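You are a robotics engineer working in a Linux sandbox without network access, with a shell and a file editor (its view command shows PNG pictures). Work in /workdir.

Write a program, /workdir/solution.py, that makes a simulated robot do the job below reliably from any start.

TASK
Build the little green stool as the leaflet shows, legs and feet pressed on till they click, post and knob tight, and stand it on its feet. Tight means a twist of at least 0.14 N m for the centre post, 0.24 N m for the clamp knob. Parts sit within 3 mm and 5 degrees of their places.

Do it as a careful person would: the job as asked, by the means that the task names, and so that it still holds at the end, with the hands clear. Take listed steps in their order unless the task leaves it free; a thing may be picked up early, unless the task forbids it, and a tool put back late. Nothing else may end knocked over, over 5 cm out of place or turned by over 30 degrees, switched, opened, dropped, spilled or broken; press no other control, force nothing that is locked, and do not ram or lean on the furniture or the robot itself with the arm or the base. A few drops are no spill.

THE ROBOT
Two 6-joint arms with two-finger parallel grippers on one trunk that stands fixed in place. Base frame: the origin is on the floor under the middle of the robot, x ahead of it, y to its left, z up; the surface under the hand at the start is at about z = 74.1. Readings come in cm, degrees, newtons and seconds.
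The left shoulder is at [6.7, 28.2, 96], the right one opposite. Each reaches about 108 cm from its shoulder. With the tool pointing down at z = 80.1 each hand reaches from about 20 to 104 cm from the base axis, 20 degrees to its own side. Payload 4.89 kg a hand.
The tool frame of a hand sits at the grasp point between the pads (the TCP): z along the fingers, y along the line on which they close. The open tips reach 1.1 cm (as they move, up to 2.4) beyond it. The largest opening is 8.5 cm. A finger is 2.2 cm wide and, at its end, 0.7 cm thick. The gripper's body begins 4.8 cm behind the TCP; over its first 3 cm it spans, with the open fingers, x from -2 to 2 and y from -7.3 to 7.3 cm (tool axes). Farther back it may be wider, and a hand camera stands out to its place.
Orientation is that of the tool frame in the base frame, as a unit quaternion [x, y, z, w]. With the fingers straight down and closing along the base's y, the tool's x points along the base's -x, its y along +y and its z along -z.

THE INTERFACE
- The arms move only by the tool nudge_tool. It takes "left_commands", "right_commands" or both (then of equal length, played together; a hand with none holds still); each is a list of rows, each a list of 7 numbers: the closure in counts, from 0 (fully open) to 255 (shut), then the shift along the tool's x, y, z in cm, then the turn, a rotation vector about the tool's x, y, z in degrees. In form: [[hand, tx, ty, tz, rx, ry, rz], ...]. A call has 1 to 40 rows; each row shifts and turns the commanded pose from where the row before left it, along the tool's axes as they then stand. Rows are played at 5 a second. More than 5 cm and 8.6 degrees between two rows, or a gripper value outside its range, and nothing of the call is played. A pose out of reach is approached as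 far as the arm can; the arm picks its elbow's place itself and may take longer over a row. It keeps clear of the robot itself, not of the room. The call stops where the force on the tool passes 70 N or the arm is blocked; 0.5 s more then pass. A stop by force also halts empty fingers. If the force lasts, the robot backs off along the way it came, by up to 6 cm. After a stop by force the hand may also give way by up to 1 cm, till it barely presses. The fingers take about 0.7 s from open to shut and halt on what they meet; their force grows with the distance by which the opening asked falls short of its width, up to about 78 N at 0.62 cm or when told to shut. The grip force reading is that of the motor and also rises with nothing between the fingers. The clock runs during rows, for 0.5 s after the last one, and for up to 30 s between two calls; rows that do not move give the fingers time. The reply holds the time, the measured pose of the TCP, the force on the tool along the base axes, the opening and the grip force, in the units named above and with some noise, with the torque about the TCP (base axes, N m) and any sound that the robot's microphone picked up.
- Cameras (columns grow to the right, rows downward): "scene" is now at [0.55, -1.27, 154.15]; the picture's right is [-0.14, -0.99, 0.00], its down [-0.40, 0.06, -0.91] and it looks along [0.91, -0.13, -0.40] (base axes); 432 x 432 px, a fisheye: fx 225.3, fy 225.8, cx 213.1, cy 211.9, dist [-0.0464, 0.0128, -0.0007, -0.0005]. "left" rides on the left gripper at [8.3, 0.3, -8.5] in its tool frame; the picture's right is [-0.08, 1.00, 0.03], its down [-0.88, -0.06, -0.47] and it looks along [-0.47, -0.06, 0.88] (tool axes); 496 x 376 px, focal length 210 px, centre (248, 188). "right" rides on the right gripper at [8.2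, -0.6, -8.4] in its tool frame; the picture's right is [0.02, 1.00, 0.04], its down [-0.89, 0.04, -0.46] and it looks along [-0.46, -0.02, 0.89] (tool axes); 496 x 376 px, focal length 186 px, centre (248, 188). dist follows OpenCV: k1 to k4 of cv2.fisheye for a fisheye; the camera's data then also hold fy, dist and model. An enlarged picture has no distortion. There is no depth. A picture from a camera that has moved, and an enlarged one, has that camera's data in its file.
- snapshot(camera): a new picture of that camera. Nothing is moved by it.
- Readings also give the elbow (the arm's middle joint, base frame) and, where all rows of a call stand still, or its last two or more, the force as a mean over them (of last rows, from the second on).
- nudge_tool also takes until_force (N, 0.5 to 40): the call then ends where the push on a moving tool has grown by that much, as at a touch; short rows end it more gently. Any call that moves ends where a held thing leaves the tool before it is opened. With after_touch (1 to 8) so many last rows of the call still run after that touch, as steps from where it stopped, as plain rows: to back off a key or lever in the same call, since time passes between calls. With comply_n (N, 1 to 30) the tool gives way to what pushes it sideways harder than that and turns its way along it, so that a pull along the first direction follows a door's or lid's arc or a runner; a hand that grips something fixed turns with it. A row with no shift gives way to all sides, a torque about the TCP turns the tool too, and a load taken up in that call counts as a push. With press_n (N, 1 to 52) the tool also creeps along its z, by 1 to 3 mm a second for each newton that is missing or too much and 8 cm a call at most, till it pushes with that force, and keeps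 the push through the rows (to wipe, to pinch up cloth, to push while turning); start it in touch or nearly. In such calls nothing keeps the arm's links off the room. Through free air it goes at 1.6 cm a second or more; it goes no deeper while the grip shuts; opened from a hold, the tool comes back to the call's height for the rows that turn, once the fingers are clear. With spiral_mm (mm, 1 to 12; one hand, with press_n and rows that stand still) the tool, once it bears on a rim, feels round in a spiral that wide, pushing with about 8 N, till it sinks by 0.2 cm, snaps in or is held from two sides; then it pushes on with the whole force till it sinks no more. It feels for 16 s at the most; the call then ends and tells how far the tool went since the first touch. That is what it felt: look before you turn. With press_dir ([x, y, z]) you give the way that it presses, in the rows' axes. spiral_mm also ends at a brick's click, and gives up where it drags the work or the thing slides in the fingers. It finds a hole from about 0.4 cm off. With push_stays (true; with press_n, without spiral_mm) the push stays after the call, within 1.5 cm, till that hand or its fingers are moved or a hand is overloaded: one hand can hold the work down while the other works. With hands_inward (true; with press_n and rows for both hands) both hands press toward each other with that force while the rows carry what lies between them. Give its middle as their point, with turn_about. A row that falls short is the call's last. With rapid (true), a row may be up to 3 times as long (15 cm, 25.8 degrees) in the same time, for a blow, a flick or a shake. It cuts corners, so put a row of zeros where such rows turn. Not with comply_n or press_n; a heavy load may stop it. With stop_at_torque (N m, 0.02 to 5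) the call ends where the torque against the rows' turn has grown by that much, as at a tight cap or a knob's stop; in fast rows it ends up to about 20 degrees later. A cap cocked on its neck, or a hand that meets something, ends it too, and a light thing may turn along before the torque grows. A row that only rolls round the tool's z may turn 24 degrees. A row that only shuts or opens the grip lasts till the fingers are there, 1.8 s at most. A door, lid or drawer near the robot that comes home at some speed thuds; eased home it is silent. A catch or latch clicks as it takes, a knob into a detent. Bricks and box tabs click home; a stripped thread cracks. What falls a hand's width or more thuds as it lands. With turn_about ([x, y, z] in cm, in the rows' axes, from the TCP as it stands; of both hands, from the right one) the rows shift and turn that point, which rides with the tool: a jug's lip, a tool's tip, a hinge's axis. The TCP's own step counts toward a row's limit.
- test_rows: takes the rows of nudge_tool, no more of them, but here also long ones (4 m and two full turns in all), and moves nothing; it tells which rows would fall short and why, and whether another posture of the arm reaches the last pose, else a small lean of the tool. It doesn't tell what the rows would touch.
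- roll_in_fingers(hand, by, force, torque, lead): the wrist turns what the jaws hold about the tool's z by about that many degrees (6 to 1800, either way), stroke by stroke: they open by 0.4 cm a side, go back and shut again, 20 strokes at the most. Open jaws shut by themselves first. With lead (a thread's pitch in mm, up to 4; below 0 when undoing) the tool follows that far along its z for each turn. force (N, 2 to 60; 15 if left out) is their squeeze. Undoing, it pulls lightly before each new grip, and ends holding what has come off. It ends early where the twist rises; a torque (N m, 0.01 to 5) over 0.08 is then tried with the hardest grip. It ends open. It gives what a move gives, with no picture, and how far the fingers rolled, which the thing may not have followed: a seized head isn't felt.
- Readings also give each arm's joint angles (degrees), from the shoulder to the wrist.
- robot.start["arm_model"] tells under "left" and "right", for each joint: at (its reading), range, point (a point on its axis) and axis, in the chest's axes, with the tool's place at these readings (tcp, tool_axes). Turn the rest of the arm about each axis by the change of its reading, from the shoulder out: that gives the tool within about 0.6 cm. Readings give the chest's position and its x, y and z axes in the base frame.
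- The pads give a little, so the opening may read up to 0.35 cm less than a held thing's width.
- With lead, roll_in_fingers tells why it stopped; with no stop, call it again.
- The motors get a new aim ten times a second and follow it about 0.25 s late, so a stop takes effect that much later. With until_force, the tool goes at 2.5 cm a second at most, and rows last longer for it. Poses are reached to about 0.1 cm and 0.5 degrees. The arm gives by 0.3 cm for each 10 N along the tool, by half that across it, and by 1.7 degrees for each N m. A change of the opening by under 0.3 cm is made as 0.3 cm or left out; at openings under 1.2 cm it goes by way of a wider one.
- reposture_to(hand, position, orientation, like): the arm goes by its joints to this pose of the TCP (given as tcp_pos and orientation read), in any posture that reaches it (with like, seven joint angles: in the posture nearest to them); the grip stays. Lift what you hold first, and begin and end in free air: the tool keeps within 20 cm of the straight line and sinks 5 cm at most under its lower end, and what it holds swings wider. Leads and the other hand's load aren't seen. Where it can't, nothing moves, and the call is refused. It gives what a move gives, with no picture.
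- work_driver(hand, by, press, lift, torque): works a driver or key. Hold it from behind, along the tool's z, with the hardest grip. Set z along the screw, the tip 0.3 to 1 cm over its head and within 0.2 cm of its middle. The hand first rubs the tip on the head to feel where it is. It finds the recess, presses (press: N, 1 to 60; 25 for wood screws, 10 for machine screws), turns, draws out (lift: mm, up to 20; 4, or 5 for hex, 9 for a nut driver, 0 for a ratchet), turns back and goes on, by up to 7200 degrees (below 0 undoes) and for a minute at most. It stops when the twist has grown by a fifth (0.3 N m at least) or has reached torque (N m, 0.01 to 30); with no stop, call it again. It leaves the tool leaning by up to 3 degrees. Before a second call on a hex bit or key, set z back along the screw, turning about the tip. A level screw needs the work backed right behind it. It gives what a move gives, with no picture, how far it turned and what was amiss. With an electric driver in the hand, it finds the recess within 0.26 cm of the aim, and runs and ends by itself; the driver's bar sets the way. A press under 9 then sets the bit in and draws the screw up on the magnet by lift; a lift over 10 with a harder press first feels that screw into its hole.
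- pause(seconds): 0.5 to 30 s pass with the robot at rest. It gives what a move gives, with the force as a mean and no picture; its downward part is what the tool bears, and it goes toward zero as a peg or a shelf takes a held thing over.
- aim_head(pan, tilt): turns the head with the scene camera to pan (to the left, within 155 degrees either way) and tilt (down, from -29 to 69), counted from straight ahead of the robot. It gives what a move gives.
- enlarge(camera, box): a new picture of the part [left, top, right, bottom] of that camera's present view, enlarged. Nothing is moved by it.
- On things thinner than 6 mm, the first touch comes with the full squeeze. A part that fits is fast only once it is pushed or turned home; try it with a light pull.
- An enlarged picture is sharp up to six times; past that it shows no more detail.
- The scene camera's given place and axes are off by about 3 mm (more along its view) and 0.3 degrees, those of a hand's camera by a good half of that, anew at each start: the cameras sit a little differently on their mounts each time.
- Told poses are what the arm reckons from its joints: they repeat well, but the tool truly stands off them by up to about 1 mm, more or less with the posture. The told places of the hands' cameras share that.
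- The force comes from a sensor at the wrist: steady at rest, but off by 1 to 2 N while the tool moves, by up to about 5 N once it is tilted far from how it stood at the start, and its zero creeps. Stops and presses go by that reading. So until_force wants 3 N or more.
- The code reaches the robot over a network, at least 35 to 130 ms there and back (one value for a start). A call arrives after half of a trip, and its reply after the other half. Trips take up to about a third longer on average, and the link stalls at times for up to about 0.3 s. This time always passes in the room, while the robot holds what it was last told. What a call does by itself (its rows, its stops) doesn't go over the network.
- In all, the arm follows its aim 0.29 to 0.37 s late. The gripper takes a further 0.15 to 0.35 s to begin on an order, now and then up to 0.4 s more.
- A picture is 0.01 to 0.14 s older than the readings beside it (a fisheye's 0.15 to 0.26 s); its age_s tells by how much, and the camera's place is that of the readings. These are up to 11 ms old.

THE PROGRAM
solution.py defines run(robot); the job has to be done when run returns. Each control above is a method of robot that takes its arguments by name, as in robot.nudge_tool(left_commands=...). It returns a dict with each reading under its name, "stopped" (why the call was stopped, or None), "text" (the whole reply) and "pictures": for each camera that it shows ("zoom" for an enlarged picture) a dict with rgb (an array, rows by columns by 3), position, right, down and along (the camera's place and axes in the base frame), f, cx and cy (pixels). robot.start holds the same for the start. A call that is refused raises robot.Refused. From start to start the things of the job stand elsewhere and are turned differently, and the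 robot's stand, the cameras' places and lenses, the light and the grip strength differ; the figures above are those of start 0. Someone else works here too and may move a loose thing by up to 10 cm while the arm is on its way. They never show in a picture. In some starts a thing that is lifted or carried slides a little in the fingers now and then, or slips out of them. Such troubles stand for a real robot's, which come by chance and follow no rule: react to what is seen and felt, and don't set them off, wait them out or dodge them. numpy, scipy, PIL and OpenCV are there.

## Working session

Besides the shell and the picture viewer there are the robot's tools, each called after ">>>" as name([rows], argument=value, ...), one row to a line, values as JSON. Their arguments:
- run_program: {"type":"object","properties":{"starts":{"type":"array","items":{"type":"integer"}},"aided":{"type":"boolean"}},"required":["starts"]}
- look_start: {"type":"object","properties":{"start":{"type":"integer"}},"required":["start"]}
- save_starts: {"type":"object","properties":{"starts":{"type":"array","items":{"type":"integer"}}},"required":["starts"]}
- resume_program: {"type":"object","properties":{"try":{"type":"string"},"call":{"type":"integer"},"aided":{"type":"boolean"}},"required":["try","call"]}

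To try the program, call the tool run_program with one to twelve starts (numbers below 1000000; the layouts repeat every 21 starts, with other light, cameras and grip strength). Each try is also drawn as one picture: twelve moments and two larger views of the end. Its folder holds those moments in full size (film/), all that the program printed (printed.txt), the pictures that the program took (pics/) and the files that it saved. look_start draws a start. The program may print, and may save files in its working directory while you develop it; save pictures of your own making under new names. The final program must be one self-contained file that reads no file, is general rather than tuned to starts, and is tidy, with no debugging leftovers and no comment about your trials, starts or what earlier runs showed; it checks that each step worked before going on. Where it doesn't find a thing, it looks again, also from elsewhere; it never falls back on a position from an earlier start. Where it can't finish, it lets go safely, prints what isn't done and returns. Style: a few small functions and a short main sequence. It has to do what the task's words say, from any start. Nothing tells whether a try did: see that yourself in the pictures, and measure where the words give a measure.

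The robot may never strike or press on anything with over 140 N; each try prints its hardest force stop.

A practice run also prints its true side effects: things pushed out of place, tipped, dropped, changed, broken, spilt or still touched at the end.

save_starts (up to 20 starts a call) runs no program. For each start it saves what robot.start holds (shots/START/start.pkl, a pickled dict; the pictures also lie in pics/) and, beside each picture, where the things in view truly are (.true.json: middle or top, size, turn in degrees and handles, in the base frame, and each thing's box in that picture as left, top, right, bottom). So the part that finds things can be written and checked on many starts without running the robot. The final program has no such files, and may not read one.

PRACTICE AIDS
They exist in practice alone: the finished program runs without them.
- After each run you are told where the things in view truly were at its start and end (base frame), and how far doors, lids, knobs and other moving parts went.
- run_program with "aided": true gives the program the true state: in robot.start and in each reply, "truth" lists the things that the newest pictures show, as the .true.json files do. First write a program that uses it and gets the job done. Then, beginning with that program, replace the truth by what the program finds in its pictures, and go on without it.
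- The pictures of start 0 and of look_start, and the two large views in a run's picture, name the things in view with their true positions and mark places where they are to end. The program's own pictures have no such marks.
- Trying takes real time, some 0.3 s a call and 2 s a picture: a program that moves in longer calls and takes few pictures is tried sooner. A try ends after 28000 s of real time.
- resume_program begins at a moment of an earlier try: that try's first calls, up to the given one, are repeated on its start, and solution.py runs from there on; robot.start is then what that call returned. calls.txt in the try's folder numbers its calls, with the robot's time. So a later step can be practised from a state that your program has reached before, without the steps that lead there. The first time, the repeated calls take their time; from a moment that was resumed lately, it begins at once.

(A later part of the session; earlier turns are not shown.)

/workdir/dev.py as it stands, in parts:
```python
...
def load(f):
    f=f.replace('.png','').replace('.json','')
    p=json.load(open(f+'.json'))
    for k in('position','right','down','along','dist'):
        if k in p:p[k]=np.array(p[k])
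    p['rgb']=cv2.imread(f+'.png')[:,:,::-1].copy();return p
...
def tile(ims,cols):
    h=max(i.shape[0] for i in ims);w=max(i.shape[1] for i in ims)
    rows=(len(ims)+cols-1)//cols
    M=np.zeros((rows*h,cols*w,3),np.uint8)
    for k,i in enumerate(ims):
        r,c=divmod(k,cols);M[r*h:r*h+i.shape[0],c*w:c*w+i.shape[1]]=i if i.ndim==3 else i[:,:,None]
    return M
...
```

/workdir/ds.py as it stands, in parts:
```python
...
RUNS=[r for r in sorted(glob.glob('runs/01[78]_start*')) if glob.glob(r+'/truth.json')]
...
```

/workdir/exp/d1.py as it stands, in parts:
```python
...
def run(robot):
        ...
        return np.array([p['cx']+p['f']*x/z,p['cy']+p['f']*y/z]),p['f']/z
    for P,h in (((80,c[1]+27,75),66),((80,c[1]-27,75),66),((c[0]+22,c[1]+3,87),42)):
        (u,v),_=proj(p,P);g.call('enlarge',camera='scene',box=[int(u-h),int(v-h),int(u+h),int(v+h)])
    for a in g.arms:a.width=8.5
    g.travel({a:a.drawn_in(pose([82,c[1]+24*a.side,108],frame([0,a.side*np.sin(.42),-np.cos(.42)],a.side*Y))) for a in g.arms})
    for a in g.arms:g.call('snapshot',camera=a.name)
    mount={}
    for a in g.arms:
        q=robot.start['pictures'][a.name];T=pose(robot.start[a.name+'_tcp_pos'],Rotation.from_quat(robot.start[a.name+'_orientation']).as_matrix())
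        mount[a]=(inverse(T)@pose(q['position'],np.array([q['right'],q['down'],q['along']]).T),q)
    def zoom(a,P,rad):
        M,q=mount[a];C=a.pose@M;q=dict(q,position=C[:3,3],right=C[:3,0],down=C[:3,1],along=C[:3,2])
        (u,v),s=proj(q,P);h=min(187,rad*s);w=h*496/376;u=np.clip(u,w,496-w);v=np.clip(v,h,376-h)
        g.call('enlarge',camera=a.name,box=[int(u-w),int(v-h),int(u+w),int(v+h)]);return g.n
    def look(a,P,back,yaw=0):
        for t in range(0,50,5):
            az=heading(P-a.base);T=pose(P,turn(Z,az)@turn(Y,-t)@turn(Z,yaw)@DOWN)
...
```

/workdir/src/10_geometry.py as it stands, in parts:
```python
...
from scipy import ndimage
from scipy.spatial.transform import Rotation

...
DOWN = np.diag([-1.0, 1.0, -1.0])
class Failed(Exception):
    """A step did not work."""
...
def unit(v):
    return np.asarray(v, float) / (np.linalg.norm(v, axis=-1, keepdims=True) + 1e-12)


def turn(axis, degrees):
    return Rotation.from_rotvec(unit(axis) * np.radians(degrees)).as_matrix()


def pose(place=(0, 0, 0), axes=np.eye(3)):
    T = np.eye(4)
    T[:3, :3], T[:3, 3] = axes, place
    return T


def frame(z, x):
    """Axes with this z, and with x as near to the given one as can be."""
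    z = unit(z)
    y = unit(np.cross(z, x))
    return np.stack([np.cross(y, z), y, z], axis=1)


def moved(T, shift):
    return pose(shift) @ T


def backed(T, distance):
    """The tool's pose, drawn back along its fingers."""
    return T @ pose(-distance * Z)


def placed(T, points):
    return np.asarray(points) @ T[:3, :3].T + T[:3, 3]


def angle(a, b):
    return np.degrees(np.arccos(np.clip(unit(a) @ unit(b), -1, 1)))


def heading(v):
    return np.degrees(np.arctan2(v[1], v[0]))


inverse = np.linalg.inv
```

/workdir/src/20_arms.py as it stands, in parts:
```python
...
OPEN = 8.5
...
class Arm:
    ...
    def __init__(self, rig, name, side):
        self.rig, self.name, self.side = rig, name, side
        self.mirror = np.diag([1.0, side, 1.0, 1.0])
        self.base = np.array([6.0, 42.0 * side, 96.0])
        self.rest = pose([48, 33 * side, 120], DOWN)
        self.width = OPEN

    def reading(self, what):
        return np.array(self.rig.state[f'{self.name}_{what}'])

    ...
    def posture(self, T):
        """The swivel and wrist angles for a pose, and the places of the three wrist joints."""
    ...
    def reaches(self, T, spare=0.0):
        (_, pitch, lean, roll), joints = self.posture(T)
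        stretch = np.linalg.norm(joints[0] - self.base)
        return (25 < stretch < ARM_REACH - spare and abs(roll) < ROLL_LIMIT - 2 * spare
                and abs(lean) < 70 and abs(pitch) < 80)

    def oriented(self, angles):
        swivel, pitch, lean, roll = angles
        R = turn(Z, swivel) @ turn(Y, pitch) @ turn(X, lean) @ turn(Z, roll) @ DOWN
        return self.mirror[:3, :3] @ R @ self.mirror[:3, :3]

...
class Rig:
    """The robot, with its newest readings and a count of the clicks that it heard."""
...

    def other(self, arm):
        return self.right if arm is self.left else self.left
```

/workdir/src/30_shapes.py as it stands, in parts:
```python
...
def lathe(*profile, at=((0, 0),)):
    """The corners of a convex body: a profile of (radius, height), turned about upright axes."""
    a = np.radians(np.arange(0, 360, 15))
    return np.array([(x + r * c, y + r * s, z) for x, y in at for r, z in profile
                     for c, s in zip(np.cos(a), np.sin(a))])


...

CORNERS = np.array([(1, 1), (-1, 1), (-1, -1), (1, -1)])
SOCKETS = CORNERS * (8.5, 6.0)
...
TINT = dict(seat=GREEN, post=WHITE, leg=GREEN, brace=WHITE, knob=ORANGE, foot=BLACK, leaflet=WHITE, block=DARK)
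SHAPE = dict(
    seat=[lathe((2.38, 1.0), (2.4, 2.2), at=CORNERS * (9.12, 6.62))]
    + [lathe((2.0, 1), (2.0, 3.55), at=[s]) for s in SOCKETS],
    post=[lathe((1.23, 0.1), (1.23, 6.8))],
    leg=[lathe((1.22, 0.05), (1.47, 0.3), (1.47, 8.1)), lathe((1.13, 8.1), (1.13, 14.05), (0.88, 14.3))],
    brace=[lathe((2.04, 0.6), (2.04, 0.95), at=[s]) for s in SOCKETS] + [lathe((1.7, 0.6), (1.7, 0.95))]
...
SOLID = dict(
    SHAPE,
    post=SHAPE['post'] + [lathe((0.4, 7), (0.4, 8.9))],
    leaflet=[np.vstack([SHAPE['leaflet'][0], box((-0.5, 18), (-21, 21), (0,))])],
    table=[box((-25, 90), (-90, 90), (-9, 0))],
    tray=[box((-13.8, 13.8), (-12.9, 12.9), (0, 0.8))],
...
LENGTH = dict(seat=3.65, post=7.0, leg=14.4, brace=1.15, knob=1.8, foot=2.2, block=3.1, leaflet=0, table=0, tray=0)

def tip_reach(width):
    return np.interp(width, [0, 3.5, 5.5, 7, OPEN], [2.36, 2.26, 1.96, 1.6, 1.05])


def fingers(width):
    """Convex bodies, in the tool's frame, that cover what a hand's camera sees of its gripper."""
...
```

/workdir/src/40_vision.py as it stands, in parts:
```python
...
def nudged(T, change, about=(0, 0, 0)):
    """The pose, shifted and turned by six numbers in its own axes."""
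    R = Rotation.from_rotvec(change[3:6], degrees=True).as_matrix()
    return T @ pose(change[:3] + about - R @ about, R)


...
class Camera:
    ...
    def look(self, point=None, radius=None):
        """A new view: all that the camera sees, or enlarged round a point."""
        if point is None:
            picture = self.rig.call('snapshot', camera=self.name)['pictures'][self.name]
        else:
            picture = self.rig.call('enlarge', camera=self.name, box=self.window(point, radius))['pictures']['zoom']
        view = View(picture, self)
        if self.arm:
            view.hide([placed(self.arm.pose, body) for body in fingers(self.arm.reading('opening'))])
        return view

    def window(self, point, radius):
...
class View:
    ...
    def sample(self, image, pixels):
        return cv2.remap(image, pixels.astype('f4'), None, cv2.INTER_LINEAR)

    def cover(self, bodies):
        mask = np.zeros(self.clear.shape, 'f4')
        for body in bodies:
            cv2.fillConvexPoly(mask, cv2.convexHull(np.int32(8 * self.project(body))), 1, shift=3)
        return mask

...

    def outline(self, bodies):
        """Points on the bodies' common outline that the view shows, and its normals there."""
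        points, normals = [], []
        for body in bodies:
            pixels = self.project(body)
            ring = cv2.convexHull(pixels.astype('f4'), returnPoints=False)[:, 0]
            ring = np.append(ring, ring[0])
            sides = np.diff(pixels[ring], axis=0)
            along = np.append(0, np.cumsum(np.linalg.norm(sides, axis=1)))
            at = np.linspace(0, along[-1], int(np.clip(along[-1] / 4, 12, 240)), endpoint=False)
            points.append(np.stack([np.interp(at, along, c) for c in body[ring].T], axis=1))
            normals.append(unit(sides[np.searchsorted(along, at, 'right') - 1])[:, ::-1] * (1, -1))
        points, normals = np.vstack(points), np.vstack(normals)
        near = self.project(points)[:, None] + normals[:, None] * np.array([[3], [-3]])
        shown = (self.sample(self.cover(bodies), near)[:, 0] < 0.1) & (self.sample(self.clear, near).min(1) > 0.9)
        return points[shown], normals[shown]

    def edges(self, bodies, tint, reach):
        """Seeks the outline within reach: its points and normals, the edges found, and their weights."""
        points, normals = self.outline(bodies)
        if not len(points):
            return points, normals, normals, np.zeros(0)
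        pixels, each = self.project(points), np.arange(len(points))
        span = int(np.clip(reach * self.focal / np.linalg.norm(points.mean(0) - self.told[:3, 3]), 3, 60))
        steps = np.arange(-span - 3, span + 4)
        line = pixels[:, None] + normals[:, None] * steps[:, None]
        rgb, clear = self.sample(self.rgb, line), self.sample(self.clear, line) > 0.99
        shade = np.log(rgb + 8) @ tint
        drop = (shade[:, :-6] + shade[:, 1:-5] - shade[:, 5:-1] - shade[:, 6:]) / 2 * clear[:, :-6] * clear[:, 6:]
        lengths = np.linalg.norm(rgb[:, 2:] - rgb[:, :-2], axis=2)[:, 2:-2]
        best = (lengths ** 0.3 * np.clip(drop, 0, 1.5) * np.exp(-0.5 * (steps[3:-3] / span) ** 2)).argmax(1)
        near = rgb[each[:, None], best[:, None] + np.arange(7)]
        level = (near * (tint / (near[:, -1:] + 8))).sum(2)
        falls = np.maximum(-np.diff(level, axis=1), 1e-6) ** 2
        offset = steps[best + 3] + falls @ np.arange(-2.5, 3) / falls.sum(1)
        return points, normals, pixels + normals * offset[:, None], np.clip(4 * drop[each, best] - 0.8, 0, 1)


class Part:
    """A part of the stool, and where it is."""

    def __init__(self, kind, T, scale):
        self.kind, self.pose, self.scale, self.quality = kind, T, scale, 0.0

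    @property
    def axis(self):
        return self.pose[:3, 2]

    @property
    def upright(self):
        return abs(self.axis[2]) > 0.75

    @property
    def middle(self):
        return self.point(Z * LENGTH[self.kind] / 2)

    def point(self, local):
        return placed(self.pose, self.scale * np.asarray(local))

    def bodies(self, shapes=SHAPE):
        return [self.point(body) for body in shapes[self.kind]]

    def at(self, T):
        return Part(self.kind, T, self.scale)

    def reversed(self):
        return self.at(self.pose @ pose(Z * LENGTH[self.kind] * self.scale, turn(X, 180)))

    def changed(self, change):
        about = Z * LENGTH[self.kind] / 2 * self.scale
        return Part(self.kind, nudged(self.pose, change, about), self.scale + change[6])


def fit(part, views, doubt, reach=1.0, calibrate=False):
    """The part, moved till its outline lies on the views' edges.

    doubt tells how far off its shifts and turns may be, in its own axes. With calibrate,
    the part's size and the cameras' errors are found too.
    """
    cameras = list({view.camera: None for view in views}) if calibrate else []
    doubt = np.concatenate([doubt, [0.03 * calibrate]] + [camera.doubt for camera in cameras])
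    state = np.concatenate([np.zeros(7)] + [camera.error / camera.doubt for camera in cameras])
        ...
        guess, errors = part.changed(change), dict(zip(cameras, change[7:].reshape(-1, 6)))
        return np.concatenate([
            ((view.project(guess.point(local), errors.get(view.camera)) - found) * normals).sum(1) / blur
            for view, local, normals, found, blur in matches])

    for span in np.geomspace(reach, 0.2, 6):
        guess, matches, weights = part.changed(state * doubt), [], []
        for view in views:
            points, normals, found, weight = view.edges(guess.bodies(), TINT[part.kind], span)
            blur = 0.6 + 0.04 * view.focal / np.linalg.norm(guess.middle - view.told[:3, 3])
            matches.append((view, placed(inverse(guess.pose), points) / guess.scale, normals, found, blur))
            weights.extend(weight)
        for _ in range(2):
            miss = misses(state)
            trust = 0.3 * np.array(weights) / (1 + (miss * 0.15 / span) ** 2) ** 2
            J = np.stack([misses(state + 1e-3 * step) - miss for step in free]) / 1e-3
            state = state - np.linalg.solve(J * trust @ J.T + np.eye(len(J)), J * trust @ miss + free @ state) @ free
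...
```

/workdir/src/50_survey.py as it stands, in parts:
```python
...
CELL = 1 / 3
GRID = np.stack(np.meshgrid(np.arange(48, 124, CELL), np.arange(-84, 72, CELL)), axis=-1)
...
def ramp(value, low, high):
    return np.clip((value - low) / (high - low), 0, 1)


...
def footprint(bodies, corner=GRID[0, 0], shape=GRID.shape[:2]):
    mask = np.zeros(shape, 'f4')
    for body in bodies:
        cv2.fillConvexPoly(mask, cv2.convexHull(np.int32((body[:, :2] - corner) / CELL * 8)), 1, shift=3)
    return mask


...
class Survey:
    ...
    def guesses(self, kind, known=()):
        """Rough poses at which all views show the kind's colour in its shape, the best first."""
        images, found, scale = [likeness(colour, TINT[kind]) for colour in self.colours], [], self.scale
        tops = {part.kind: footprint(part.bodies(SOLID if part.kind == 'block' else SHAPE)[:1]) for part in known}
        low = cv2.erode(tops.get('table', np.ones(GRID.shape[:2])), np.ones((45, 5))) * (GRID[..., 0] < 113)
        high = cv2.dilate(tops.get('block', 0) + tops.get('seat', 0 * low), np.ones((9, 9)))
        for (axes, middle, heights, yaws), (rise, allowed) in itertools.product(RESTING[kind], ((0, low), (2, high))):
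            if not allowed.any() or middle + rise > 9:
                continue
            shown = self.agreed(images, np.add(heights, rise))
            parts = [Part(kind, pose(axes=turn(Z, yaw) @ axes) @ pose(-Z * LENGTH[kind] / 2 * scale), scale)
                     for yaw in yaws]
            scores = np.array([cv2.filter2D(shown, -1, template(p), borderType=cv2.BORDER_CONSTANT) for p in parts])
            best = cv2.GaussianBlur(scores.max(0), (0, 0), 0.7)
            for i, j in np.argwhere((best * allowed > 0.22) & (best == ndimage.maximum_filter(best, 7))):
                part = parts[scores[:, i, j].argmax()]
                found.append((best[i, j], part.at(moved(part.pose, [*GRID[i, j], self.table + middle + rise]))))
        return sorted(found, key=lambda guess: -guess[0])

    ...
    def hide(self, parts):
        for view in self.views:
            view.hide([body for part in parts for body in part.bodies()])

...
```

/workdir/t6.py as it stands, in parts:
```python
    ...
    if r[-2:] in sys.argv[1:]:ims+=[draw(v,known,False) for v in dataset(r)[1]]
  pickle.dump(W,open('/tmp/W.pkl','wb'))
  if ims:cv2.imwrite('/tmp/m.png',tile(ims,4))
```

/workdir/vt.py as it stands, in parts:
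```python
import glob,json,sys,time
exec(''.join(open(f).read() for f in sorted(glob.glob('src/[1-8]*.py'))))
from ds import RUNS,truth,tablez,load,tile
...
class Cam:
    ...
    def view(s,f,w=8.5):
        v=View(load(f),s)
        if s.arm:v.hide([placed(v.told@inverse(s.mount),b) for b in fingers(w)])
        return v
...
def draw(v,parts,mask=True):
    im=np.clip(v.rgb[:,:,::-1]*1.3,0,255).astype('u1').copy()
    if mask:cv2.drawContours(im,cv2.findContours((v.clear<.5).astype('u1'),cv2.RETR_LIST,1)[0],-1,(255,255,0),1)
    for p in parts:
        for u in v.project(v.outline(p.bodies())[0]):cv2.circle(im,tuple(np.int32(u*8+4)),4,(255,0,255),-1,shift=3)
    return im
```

```bash
cd /workdir && python - <<'E'
s=open('src/30_shapes.py').read()
s=s.replace('''    SHAPE,
''','''    SHAPE,
    seat=[lathe((1.9, 0), (2.4, 0.6), (2.4, 2.2), at=CORNERS * (9.12, 6.62))] + SHAPE['seat'][1:],
    brace=[np.vstack([body - 0.6 * Z, body + 0.2 * Z]) for body in SHAPE['brace']],
    foot=[lathe((1.68, 0), (1.68, 2.1))],
''')
s=s.replace('''

def tip_reach''','''
# The leaflet's steps: where on the seat the lower ends of the parts belong.
STEPS = dict(post=[(0, 0, 1.9)], leg=[(x, y, 0.45) for x, y in SOCKETS], brace=[(0, 0, 8.6)],
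             knob=[(0, 0, 9.8)], foot=[(x, y, 13.4) for x, y in SOCKETS])


def tip_reach''',1).replace("tray=0)\n\n# The","tray=0)\n# The")
s+='''
def hand_balls(T, width):
    """Balls that fill the gripper and its camera, the large ones with room to spare: rows of x, y, z, radius."""
    y, z = width / 2, tip_reach(width)
    finger = [(x, y + 0.35, z - back, 0.35) for x in (-0.75, 0, 0.75) for back in (0.35, 1.1, 1.9)]
    finger += [(x, y + out, z - back, radius) for x in (-0.7, 0.7)
               for out, back, radius in ((0.6, 2.9, 0.7), (1.1, 4.4, 1.2), (2.2, 5.3, 1.2), (2.0, 7.4, 1.7))]
    finger += [(0, 1.5, -7, 2.2), (0, 4.8, -9, 2.4)]
    body = [(0, 0, -11.5, 4.5), (0, 0, -16, 5), (0, 0, -20, 5), (8.6, 0, -9.3, 3), (5, 0, -12, 3), (-4, 0, -11, 3.2)]
    balls = np.vstack([finger, np.multiply(finger, (1, -1, 1, 1)), body])
    return np.c_[placed(T, balls[:, :3]), balls[:, 3]]

'''
open('src/30_shapes.py','w').write(s)

s=open('src/40_vision.py').read()
old=s[s.index("class Part:"):s.index("def fit(")]
new='''class Part:
    """A thing and where it is. The seat also lists the kinds and places of what is fitted to it."""

    def __init__(self, kind, T, scale, fitted=()):
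        self.kind, self.pose, self.scale, self.fitted, self.quality = kind, T, scale, fitted, 0.0

    @property
    def axis(self):
        return self.pose[:3, 2]

    @property
    def upright(self):
        return abs(self.axis[2]) > 0.75

    @property
    def middle(self):
        return self.point(Z * LENGTH[self.kind] / 2)

    def point(self, local):
        return placed(self.pose, self.scale * np.asarray(local))

    def bodies(self):
        """The bodies that show in its colour."""
        return [self.point(body + at) for kind, at in [(self.kind, 0), *self.fitted] for body in SHAPE[kind]
                if kind in (self.kind, 'leg')]

    def trim(self):
        """The bodies of other colours that are fitted to it."""
        return [self.point(body + at) for kind, at in self.fitted for body in SOLID[kind] if kind != 'leg']

    def solids(self):
        return [self.point(body + at) for kind, at in [(self.kind, 0), *self.fitted] for body in SOLID[kind]]

    def at(self, T):
        return Part(self.kind, T, self.scale, self.fitted)

    def carried(self, T):
        return self.at(T @ self.pose)

    def reversed(self):
        return self.at(self.pose @ pose(Z * LENGTH[self.kind] * self.scale, turn(X, 180)))

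    def changed(self, change):
        about = Z * LENGTH[self.kind] / 2 * self.scale
        return Part(self.kind, nudged(self.pose, change, about), self.scale + change[6], self.fitted)


'''
s=s.replace(old,new)
s=s.replace('''    def outline(self, bodies):
        """Points on the bodies' common outline that the view shows, and its normals there."""
        points, normals = [], []
''','''    def outline(self, bodies, clear):
        """Points on the bodies' common outline that the view shows, and its normals there."""
        points, normals = [], []
''').replace("(self.sample(self.clear, near).min(1) > 0.9)","(self.sample(clear, near).min(1) > 0.9)")
s=s.replace('''    def edges(self, bodies, tint, reach):''','''    def edges(self, part, reach):''')
s=s.replace('''        points, normals = self.outline(bodies)
''','''        tint, clear = TINT[part.kind], self.clear * (1 - self.cover(part.trim()))
        points, normals = self.outline(part.bodies(), clear)
''').replace("self.sample(self.clear, line) > 0.99","self.sample(clear, line) > 0.99")
s=s.replace("view.edges(guess.bodies(), TINT[part.kind], span)","view.edges(guess, span)")
s=s.replace('''        if self.arm:
            view.hide([placed(self.arm.pose, body) for body in fingers(self.arm.reading('opening'))])
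        return view
''','''        for arm in self.rig.arms:
            bodies = [placed(arm.pose, body) for body in fingers(arm.reading('opening'))]
            if arm is not self.arm:
                bodies += [ball[:3] + ball[3] * BALL for ball in arm.balls(arm.pose, OPEN) if ball[3] > 2]
                bodies = [body for body in bodies if placed(inverse(view.told), body)[:, 2].min() > 2]
            view.hide(bodies)
        return view
''')
open('src/40_vision.py','w').write(s)

s=open('src/30_shapes.py').read()
s=s.replace("CORNERS = np","BALL = lathe((0.4, -0.95), (0.95, -0.4), (0.95, 0.4), (0.4, 0.95))\nCORNERS = np")
open('src/30_shapes.py','w').write(s)

s=open('src/20_arms.py').read()
s=s.replace("        self.width = OPEN\n","        self.width, self.held = OPEN, None\n")
s=s.replace('''    def oriented(self''','''    def balls(self, T, width):
        """Balls that fill the hand, the wrist and the end of the forearm."""
        joints = self.posture(T)[1]
        forearm = joints[0] + np.outer((8, 16, 24), unit(self.base - joints[0]))
        centres = np.vstack([joints, joints[:2].mean(0), forearm])
        return np.vstack([hand_balls(T, width), np.insert(centres, 3, 7, axis=1)])

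    def oriented(self''')
open('src/20_arms.py','w').write(s)
s=open('vt.py').read()
s=s.replace("v.outline(p.bodies())","v.outline(p.bodies(),v.clear)").replace("'src/[1-8]*.py'","'src/[1-8]*.py'")
open('vt.py','w').write(s)
s=open('src/50_survey.py').read()
s=s.replace("footprint(part.bodies(SOLID if part.kind == 'block' else SHAPE)[:1])","footprint(part.bodies() if part.kind == 'table' else part.solids()[:1])")
s=s.replace("for part in parts for body in part.bodies()])","for part in parts for body in part.bodies() + part.trim()])")
open('src/50_survey.py','w').write(s)
s=open('src/10_geometry.py').read()
s=s.replace("from scipy.spatial.transform","from scipy.spatial import ConvexHull\nfrom scipy.spatial.transform")
open('src/10_geometry.py','w').write(s)
E
cat > src/60_planning.py <<'E'

# ---------------------------------------------------------------- planning

TIPS = 2.26
# For a grip from above: the heights of the fingertips and of the grip's middle on the part.
GRIP = dict(seat=(2.45, 3.2), brace=(0.2, 0.8), post=(4.4, 6.0), leg=(9.8, 12.0), knob=(0.4, 1.2), foot=(0.35, 1.3))
WIDTH = dict(seat=4.05, brace=3.9, post=2.55, leg=3.0, knob=3.35, foot=3.35)
SLACK = 1.8
SLANT = dict(seat=0, brace=25, post=10, leg=25, knob=10, foot=27)


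def cheapest(options, surcharge, wanted):
    """Of options (cost, ...), the one whose cost and surcharge add up to the least."""
    best, least = None, np.inf
    for cost, *option in sorted(options, key=lambda option: option[0]):
        if cost >= least:
            break
        cost += surcharge(*option)
        if cost < least:
            best, least = option, cost
    if best is None:
        raise Failed(f'there is no way to {wanted}')
    return best


class Obstacles:
    """Things to keep clear of."""

    def __init__(self, parts):
        self.hulls = [np.unique(ConvexHull(body).equations.round(5), axis=0).T
                      for part in parts for body in part.solids()]

    def cost(self, balls):
        margin = min(((balls[:, :3] @ hull[:3] + hull[3]).max(1) - balls[:, 3]).min() for hull in self.hulls)
        return 5 * max(1 - margin, 0) ** 2 if margin > -0.8 else np.inf

    def arm_cost(self, arm, poses, width):
        """What it costs an arm to pass through these poses: nothing where it has room."""
        if not all(arm.reaches(T, 0.3) for T in poses):
            return np.inf
        rolls = np.array([arm.posture(T)[0][3] for T in poses])
        if np.any(np.abs(np.diff(rolls)) > 120):
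            return np.inf
        return np.abs(rolls).max() / 600 + self.cost(np.vstack([arm.balls(T, width) for T in poses]))


def straight_grasps(part):
    """Ways to take a part from straight above: cost, the grip's middle, how far the tips may go past it."""
    kind = part.kind
    if not part.upright:
        down = np.cross(part.axis, np.cross(part.axis, Z))
        shares = (0.3, 0.17, 0.4, 0.5, 0.7, 0.87) if kind in ('leg', 'post') else (0.45,)
        return [(3 * abs(share - 0.3) + 0.2 * (way > 0),
                 pose(part.point(share * LENGTH[kind] * Z), frame(down, way * part.axis)), WIDTH[kind] / 2 - 0.25)
                for share in shares for way in (-1, 1)]
    part, (tips, middle) = part if part.axis[2] > 0 else part.reversed(), GRIP[kind]
    spots = [(0, (0, 0), yaw) for yaw in range(0, 360, 180 if kind == 'brace' else 20) if kind != 'seat']
    spots += [(1, socket, yaw) for socket in SOCKETS for yaw in heading(socket) + np.arange(-45, 315, 45)
              if kind == 'seat' or kind == 'brace' and abs(turn(Z, yaw)[:2, 1] @ socket) < 1]
    return [(cost, pose(part.point([*spot, middle]), part.pose[:3, :3] @ turn(Z, yaw) @ DOWN), middle - tips)
            for cost, spot, yaw in spots]


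def grasps(part):
    """Poses of the tool, straight, slanted or to one side, in which it would close on a part, with costs."""
    found, straight = [], straight_grasps(part)
    for pitch, lean in itertools.product((0, 9, -9, 20, -20, 32, -32, 44, -44), (0,) if part.upright else (0, 12, -12)):
        R = turn(Y, pitch) @ turn(X, lean)
        dip = np.abs(R[2, :2]) @ (1.1, (WIDTH[part.kind] + SLACK) / 2 + 0.7)
        for (cost, middle, depth), aside in itertools.product(straight, (0, 0.55, -0.55, 1.2, -1.2)):
            if depth - dip > 0.15 and (part.kind in ('leg', 'post') and not part.upright or abs(aside) < 1):
                found.append((cost + abs(pitch) / 15 + abs(lean) / 8 + 2.5 * aside ** 2,
                              middle @ pose(axes=R) @ pose([0, aside, (depth - dip) / R[2, 2] - TIPS])))
    return found


def gripped(part, T):
    """The part in the tool's frame, once the pads have brought it to their middle."""
    held = part.carried(inverse(T))
    if part.kind in ('seat', 'brace'):
        return held
    return held.at(pose(held.pose[:3, 3] * (1, 0, 1), frame(held.axis * (1, 0, 1), Y)))


def fitting_poses(held, place):
    """Poses of the tool that bring what it holds to a place on the seat."""
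    return [place @ pose(axes=turn(Z, yaw)) @ inverse(held.pose)
            for yaw in range(0, 360, 180 if held.kind == 'brace' else 15)]


def can_fit(arm, held, places):
    spare = 1 + 0.85 * angle(held.axis, -Z) * (held.kind in ('post', 'knob'))
    centred = held.kind != 'brace' or np.hypot(*held.middle[:2]) < 2
    return centred and angle(held.axis, -Z) < SLANT[held.kind] and any(
        arm.reaches(moved(T, 5 * Z), spare) for place in places for T in fitting_poses(held, place))


def second_grasp(held):
    """Where, in this tool's frame, the other hand can take the part over; None if nowhere.

    It takes a part held crosswise by its upper end, and a part held by its lower end crosswise.
    """
    slant, width = angle(held.axis, -Z), WIDTH[held.kind]
    if 57 < slant < 125:
        tips = GRIP[held.kind][0]
        options = [pose(held.point((tips + TIPS + out) * Z), frame(-held.axis, Y)) for out in (0, 0.4, 0.8)]
    elif slant > 150 and held.kind not in ('seat', 'brace'):
        across = unit(np.cross(held.axis, np.cross(held.axis, Y if LENGTH[held.kind] < 3 else -X)))
        options = [backed(pose(held.point(share * LENGTH[held.kind] * Z), frame(across, held.axis)), 1.2)
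                   for share in (0.5, 0.65)]
    else:
        return None
    own = hand_balls(np.eye(4), width)
    for T in options:
        other = hand_balls(T, width + SLACK)
        if (np.linalg.norm(own[:, None, :3] - other[:, :3], axis=2) - own[:, 3:] - other[:, 3]).min() > 0:
            return T
    return None


def choose_grasp(arms, part, others, places):
    """The arm and the pose with which to take a part, so that it is soon ready for one of its places."""
    obstacles = Obstacles(others)

    def surcharge(arm, other, T):
        cost = obstacles.arm_cost(arm, [moved(T, 0.9 * Z), backed(T, 4), backed(T, 7.5)], WIDTH[part.kind] + SLACK)
        if cost == np.inf or not places or can_fit(arm, gripped(part, T), places):
            return cost
        second = second_grasp(gripped(part, T))
        return cost + (0 if second is not None and can_fit(other, gripped(part, T @ second), places) else 6)

    options = [(cost + np.linalg.norm(T[:2, 3] - arm.base[:2]) / 50 + min(np.abs(T - arm.pose)[:3, :3].max(), 0.3),
                arm, other, T) for cost, T in grasps(part) for arm, other in (arms, arms[::-1])]
    arm, _, T = cheapest(options, surcharge, f'take the {part.kind}')
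    return arm, T


def free_space(parts):
    """A map of how far each spot of the bare table is from the things on it, and one of how far from its edge."""
    table = footprint([part.bodies()[0] for part in parts if part.kind == 'table'])
    taken = footprint([body for part in parts if part.kind != 'table' for body in part.solids()])
    return [CELL * ndimage.distance_transform_edt(area)[::3, ::3] for area in (table * (1 - taken), table)]


def choose_spot(arm, arms, others):
    """The pose of the tool that sets its load down on a free spot in good reach of both arms."""
    held, spots, options = arm.held, GRID[::3, ::3], []
    up = -held.axis * np.sign(held.axis[2]) if held.upright else held.axis * held.axis[2] - Z
    (free, inland), obstacles = free_space(others), Obstacles(others)

    def stretch(offset, reacher):
        return np.maximum(np.linalg.norm(spots + offset[:2] - reacher.base[:2], axis=2) - 84, 0)

    for yaw in range(0, 360, 10):
        T = pose(axes=turn(Z, yaw) @ frame(up, X).T)
        T = moved(T, -held.carried(T).middle)
        part = held.carried(T)
        room = cv2.erode(free, np.uint8(footprint(part.solids(), -16, (97, 97))[::3, ::3]))
        reached = [part.point([*socket, 0]) for socket in SOCKETS] if held.kind == 'seat' else [part.middle]
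        cost = (6 * ramp(room, 6, 0) ** 2 + 0.1 * np.maximum(22 - inland, 0) + 0.25 * stretch(part.middle, arms[0])
                + 0.4 * sum(stretch(point, arms[1]) for point in reached) + angle(T[:3, 0], arm.pose[:3, 0]) / 150
                + np.linalg.norm(spots + T[:2, 3] - arm.pose[:2, 3], axis=2) / 50)
        height = next(other for other in others if other.kind == 'table').middle[2] - np.vstack(part.solids())[:, 2].min()
        options += [(cost[i, j], moved(T, [*spots[i, j], height]))
                    for i, j in np.argwhere((room > 1.2) & (cost == ndimage.minimum_filter(cost + 99 * (room <= 1.2), 3)))]
    return cheapest(options, lambda T: obstacles.arm_cost(arm, [moved(T, Z), moved(T, 5 * Z)], WIDTH[held.kind] + SLACK),
                    f'set the {held.kind} down')[0]

E
cat > t12.py <<'E'
from vt import *
import pickle
W=pickle.load(open('/tmp/W.pkl','rb'))
class Rb:start={}
g=Rig(Rb)
def put(a,T):g.state[a.name+'_tcp_pos']=T[:3,3];g.state[a.name+'_orientation']=Rotation.from_matrix(T[:3,:3]).as_quat()
ims=[]
for r in RUNS:
    t0=time.time();known=[Part(*p) for p in W[r][0]];seat=known[0]
    for a in g.arms:put(a,a.rest)
    arm,T=choose_grasp(g.arms,seat,known[1:],[]);put(arm,T);arm.held=gripped(seat,T);T2=choose_spot(arm,g.arms,known[1:]);put(arm,arm.rest)
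    s2=arm.held.carried(T2);known[0]=s2
    dR=[np.linalg.norm(s2.point([*s,0])[:2]-g.right.base[:2]) for s in SOCKETS];dL=np.linalg.norm(s2.middle[:2]-g.left.base[:2])
    out=f"{r[-2:]} {arm.name[0]} {seat.middle[:2].round()}>{s2.middle[:2].round()} yaw{heading(s2.pose[:3,0])%180:.0f} R{max(dR):.0f} L{dL:.0f}"
    im=np.zeros((*GRID.shape[:2],3));im[...,0]=footprint(known[2].bodies())*90;im[...,2]=footprint([b for p in known[1:] if p.kind!='table' for b in p.solids()])*120+footprint([b for p in known[5:] for b in p.solids()])*120;im[...,1]=footprint(s2.solids())*170+footprint(seat.solids())*70
    ims.append(im.astype('u1').transpose(1,0,2)[::-1,::-1][20:].copy())
    for k in STEPS:
        places=[s2.pose@pose(np.array(a)*s2.scale) for a in STEPS[k]]
        for p in [p for p in known if p.kind==k]:
            known.remove(p)
            try:
                arm,T=choose_grasp(g.arms,p,known,places);h=gripped(p,T);c=Obstacles(known).arm_cost(arm,[moved(T,.9*Z),backed(T,4),backed(T,7.5)],WIDTH[k]+SLACK)
                mode='' if can_fit(arm,h,places) else 'h' if second_grasp(h) is not None else 'SET'
                out+=f" {k[0]}:{arm.name[0].upper()}{mode}"+(f"<{angle(T[:3,2],-Z):.0f}" if angle(T[:3,2],-Z)>8 else '')+(f"!{c:.1f}" if c>1.5 else '')
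            except Failed:out+=f" {k[0]}:NONE{p.middle[:2].round()}{heading(p.axis):.0f}"
    print(out,'%.0fs'%(time.time()-t0))
cv2.imwrite('/tmp/m.png',tile(ims,4))
E
python t12.py
```

```text
26 l [83.  1.]>[73. -1.] yaw100 R87 L80 p:Lh<15 l:Lh<9 l:Lh<15 l:Lh l:Lh b:R k:R f:L<10 f:R<9 f:R<15 f:R<10 1s
27 r [ 84. -11.]>[ 74. -10.] yaw90 R84 L86 p:Lh l:Lh<12 l:Lh l:Lh<23!2.2 l:NONE[104.  11.]42 b:R k:R f:L f:R<9 f:R<16 f:R<8 1s
28 r [ 90. -12.]>[ 76. -12.] yaw95 R84 L88 p:Lh l:Lh<9 l:Lh l:Lh<10 l:L b:RSET k:R f:R<9 f:R f:R f:L 1s
29 r [86.  3.]>[77. -1.] yaw90 R91 L83 p:Lh l:Lh l:Lh<12 l:Lh<19 l:L b:R<19 k:R f:R f:R f:R f:L<13 1s
30 r [ 82. -23.]>[ 78. -21.] yaw20 R84 L96 p:Lh l:Lh l:Rh<9 l:Lh<8 l:L<13 b:R k:R f:R f:R f:L f:R 1s
31 r [ 80. -23.]>[ 72. -17.] yaw180 R80 L89 p:Lh l:Lh l:Rh l:Lh<18 l:L b:R k:R f:R f:R<9 f:R<10 f:R 1s
32 l [81. -0.]>[73. -4.] yaw110 R85 L81 p:Lh l:Lh l:Lh l:Lh<21 l:Lh<12 b:R k:L f:R<9 f:R<11 f:R<9 f:R<9 1s
33 l [88. -4.]>[74. -4.] yaw90 R87 L82 p:Lh l:Lh l:Lh l:Lh<20 l:L<26 b:R k:L f:R f:R f:R<9 f:R<12 1s
34 l [88. -2.]>[75. -5.] yaw100 R87 L83 p:Lh l:Lh<20 l:Lh l:Lh l:L b:R k:L f:R f:R<8 f:R f:R 1s
35 l [88.  9.]>[72.  8.] yaw95 R92 L74 p:Lh l:Lh<19 l:Lh l:Lh l:L b:R k:R f:R<10 f:R<10 f:R<11 f:L 1s
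36 r [ 86. -16.]>[ 74. -20.] yaw170 R82 L92 p:Lh l:Lh l:Lh l:RSET<31 l:L<22 b:R k:R f:R f:L f:R f:R 1s
37 r [83. -5.]>[73. -9.] yaw90 R84 L84 p:Lh!1.9 l:Lh<8 l:Lh<12 l:Lh l:Lh b:R k:L f:R<9 f:R<9 f:R<9 f:R 1s
38 r [ 81. -23.]>[ 78. -24.] yaw10 R83 L98 p:Lh l:Lh l:Lh<9 l:Lh l:Lh<21!2.3 b:R k:R f:R f:R f:R f:R 1s
39 r [ 88. -10.]>[76. -9.] yaw90 R87 L87 p:Lh l:NONE[105.  17.]55 l:Lh l:Lh<14 l:Lh b:R k:L f:R<8 f:R f:R<9 f:R 1s
40 r [88. -5.]>[78. -5.] yaw80 R91 L86 p:Lh l:NONE[105.  25.]-106 l:Lh l:L<23 l:L b:R k:L f:R<8 f:R f:R f:R<8 1s
41 r [84.  1.]>[74. -5.] yaw120 R84 L83 p:Lh<10 l:Lh l:Lh l:Lh l:L b:R<10 k:R f:R f:R<10 f:R<9 f:L 1s
42 r [ 76. -12.]>[73. -9.] yaw90 R84 L84 p:Lh l:Lh l:Lh l:Lh l:L b:R k:L f:R f:R<13 f:R<9 f:R<8 1s
43 l [82. -7.]>[ 72. -10.] yaw90 R83 L84 p:Lh l:Lh l:Lh l:Lh<12 l:Lh b:R k:R f:L f:R f:R<12 f:R 1s
45 r [ 87. -12.]>[ 87. -16.] yaw155 R95 L100 p:Lh l:Lh!1.8 l:Lh l:NONE[107.  13.]-154 l:L<12 b:R k:LSET f:R<9 f:R f:R<10 f:R 3s
46 l [88. -2.]>[73. -9.] yaw100 R83 L84 p:Lh l:Lh l:Lh l:Lh<12 l:Lh b:R k:R f:L f:R<10 f:R<10 f:R<11 1s
```

View /tmp/m.png

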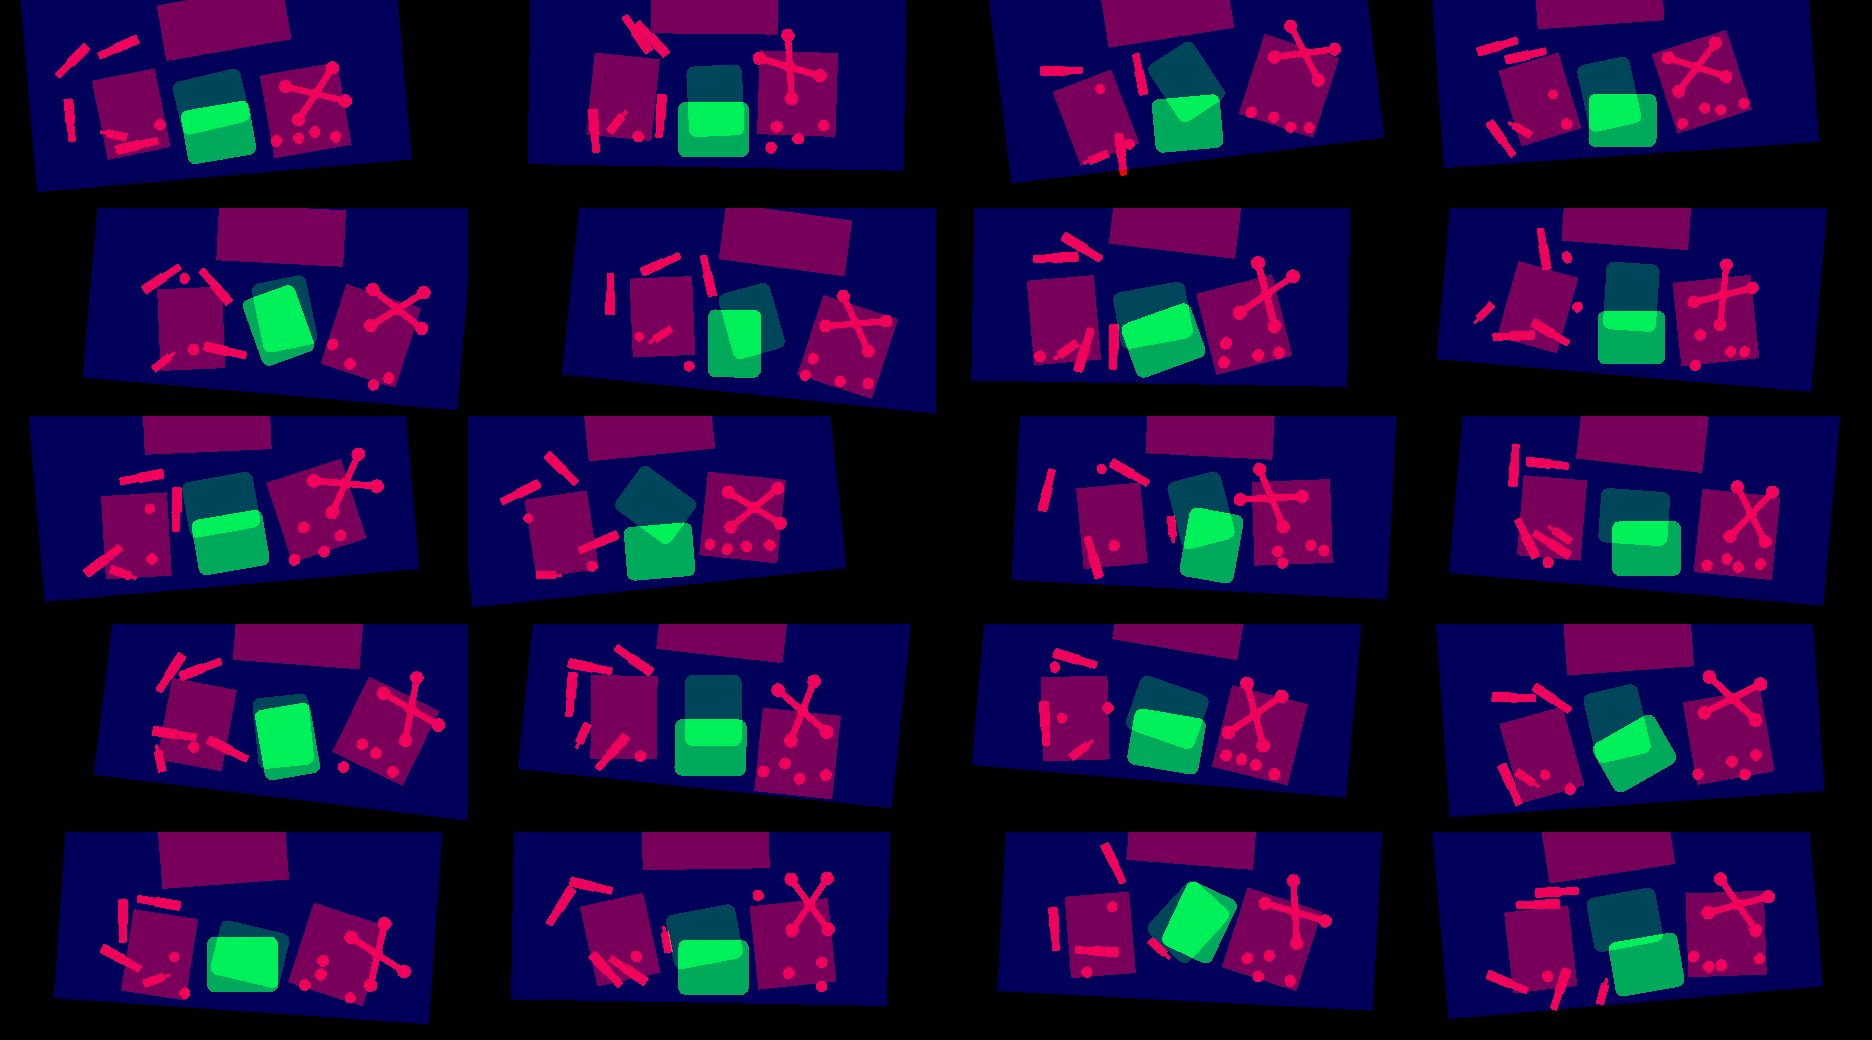

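```bash
cd /workdir && python - <<'E'
s=open('src/60_planning.py').read()
old=s[s.index("def grasps(part)"):s.index("def fitting_poses")]
new='''def grasps(part):
    """Ways to close on a part, straight, slanted, skewed or from one side: cost, the tool's pose, the opening."""
    found, straight, rod = [], straight_grasps(part), part.kind in ('leg', 'post') and not part.upright
    variants = [(0, aside) for aside in (0, 0.55, -0.55)] + rod * [(0, 1.2), (0, -1.2), (22, 0), (-22, 0), (42, 0), (-42, 0)]
    for pitch, lean, (skew, aside) in itertools.product((0, 9, -9, 20, -20, 32, -32, 44, -44),
                                                        (0, 8, -8, 16, -16) if rod else (0,), variants):
        R = turn(Z, skew) @ turn(Y, pitch) @ turn(X, lean)
        width = WIDTH[part.kind] + SLACK + abs(skew) / 14
        dip = np.abs(R[2, :2]) @ (1.1, width / 2 + 0.7)
        found += [(cost + abs(pitch) / 15 + abs(lean) / 8 + abs(skew) / 7 + 2.5 * aside ** 2,
                   middle @ pose(axes=R) @ pose([0, aside, (depth - dip) / R[2, 2] - TIPS]), width)
                  for cost, middle, depth in straight if depth - dip > (0.35 if rod else 0.15)]
    return found


def gripped(part, T):
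    """The part in the tool's frame, once the pads have brought it to their middle."""
    held = part.carried(inverse(T))
    if part.kind in ('seat', 'brace'):
        return held
    along, axis = (1.5 * Z - held.pose[:3, 3]) @ held.axis, unit(held.axis * (1, 0, 1))
    return held.at(pose((held.pose[:3, 3] + along * held.axis) * (1, 0, 1) - along * axis, frame(axis, Y)))


'''
s=s.replace(old,new)
old=s[s.index("def second_grasp"):s.index("def free_space")]
new='''def second_grasps(held):
    """Poses, in this tool's frame, in which the other hand can take the part over.

    It takes a part held crosswise by its upper end, and a part held by its lower end crosswise.
    """
    slant, width, options = angle(held.axis, -Z), WIDTH[held.kind], []
    if 57 < slant < 125:
        tips, middle = GRIP[held.kind]
        options = [backed(pose(held.point(middle * Z), frame(-held.axis, Y) @ turn(Y, pitch)), tips - middle + TIPS + out)
                   for pitch in (0, 18, -18) for out in (0, 0.4, 0.8)]
    elif slant > 150:
        options = [backed(pose(held.point(share * LENGTH[held.kind] * Z), frame(np.cross(held.axis, Y), held.axis)), 1.2)
                   for share in (0.5, 0.65)]
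    own = hand_balls(np.eye(4), width)

    def room(other):
        return (np.linalg.norm(own[:, None, :3] - other[:, :3], axis=2) - own[:, 3:] - other[:, 3]).min()

    return [T for T in options if room(hand_balls(T, width + SLACK)) > 0]


def choose_grasp(arms, parts, things, places):
    """One of the parts, and an arm, a pose and an opening to take it with, so that it is soon ready to be fitted."""
    obstacles = {part: Obstacles([thing for thing in things if thing is not part]) for part in parts}

    def surcharge(part, arm, T, width):
        cost = obstacles[part].arm_cost(arm, [moved(T, 0.9 * Z), backed(T, 4), backed(T, 7.5)], width)
        if cost == np.inf or not places:
            return cost
        held = gripped(part, T)
        if can_fit(arm, held, places):
            return cost
        swung = held.carried(moved(T, Z)).point(np.outer((0, 0.5, 1), Z) * LENGTH[part.kind])
        cost += obstacles[part].cost(np.insert(swung, 3, 0.5, axis=1))
        return cost + (1 if any(can_fit(arm.other, gripped(held, second), places) for second in second_grasps(held)) else 6)

    present = {arm: arm.pose for arm in arms}
    options = [(cost + np.hypot(*(T[:2, 3] - arm.base[:2])) / 50 + min(np.abs(T - present[arm])[:3, :3].max(), 0.3),
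                part, arm, T, width) for part in parts for cost, T, width in grasps(part) for arm in arms]
    return cheapest(options, surcharge, f'take a {parts[0].kind}')


'''
s=s.replace(old,new)
open('src/60_planning.py','w').write(s)
s=open('src/20_arms.py').read()
s=s.replace('''
    def other(self, arm):
        return self.right if arm is self.left else self.left
''','')
s=s.replace('''    def reading(self, what)''','''    @property
    def other(self):
        return self.rig.right if self is self.rig.left else self.rig.left

    def reading(self, what)''')
open('src/20_arms.py','w').write(s)
s=open('t12.py').read()
s=s.replace("arm,T=choose_grasp(g.arms,seat,known[1:],[])","_,arm,T,_=choose_grasp(g.arms,[seat],known,[])")
old=s[s.index("        for p in [p for p in known if p.kind==k]:"):s.index("    print(out")]
new='''        for _ in STEPS[k]:
            try:
                p,arm,T,w=choose_grasp(g.arms,[p for p in known if p.kind==k],known,places);known.remove(p);h=gripped(p,T);c=Obstacles(known).arm_cost(arm,[moved(T,.9*Z),backed(T,4),backed(T,7.5)],w)
                mode='' if can_fit(arm,h,places) else 'h' if second_grasps(h) else 'SET'
                if k!='foot':out+=f" {k[0]}:{arm.name[0].upper()}{mode}"+(f"<{angle(T[:3,2],-Z):.0f}" if angle(T[:3,2],-Z)>8 else '')+(f"!{c:.1f}" if c>1.5 else '')+(f"w{w:.1f}" if w>6 else '')
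            except Failed:out+=f" {k[0]}:NONE"
'''
open('t12.py','w').write(s.replace(old,new))
E
python t12.py | cut -c1-2,27-
```

```text
26aw100 R87 L80 p:Lh<8!2.5 l:Lh l:Lh l:Lh<9 l:Lh<12 b:R k:R 4s
27.] yaw90 R84 L86 p:Lh l:Lh l:Lh<8 l:LSET<43!1.9w6.4 l:Lh<32w6.4 b:R k:R 3s
28.] yaw95 R84 L88 p:Lh l:L l:Lh l:Lh<9 l:Lh<10 b:RSET k:R 4s
29aw90 R91 L83 p:Lh l:L l:Lh l:Lh<8 l:Lh<12 b:R<19 k:R 2s
30.] yaw20 R84 L96 p:Lh l:L<13 l:Lh l:Lh<12 l:Rh<9 b:R k:R 3s
31.] yaw180 R80 L89 p:Lh l:L l:Lh l:Rh l:Lh<18 b:R k:R 3s
32aw110 R85 L81 p:Lh l:Lh l:Lh l:Lh<16 l:Lh<16 b:R k:L 5s
33aw90 R87 L82 p:Lh l:Lh l:Lh l:L<26 l:Lh<17 b:R k:L 2s
34aw100 R87 L83 p:Lh l:L l:Lh<8 l:Lh<8 l:Lh b:R k:L 5s
35aw95 R92 L74 p:Lh l:L l:Lh l:Lh l:Lh<19 b:R k:R 2s
36.] yaw170 R82 L92 p:Lh l:Lh l:L<22 l:Lh l:Lh<16!1.5 b:R k:R 5s
37aw90 R84 L84 p:Lh<10!3.7 l:Lh l:Lh l:Lh<8 l:Lh<16 b:R k:L 5s
38.] yaw10 R83 L98 p:Lh l:Lh l:Lh l:Lh<9 l:Lh<30w6.4 b:R k:R 3s
39 yaw90 R87 L87 p:Lh<8 l:Lh l:Lh l:Lh<16 l:Lh<32w7.8 b:R k:L 2s
40aw80 R91 L86 p:Lh l:L l:L<23 l:Lh l:LSET<44w7.8 b:R k:L 2s
41aw120 R84 L83 p:Lh<10 l:L l:Lh l:Lh l:Lh b:R<10 k:R 3s
42 yaw90 R84 L84 p:Lh l:L l:Lh l:Lh l:Lh<8 b:R k:L 2s
43 yaw90 R83 L84 p:Lh l:Lh l:Lh l:Lh<8 l:Lh b:R k:R 3s
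45.] yaw155 R95 L100 p:Lh l:L<12 l:Lh l:Lh!1.8 l:LSET<44 b:R k:LSET 10s
46aw100 R83 L84 p:Lh l:Lh l:Lh l:Lh l:Lh<9 b:R k:R 4s
```

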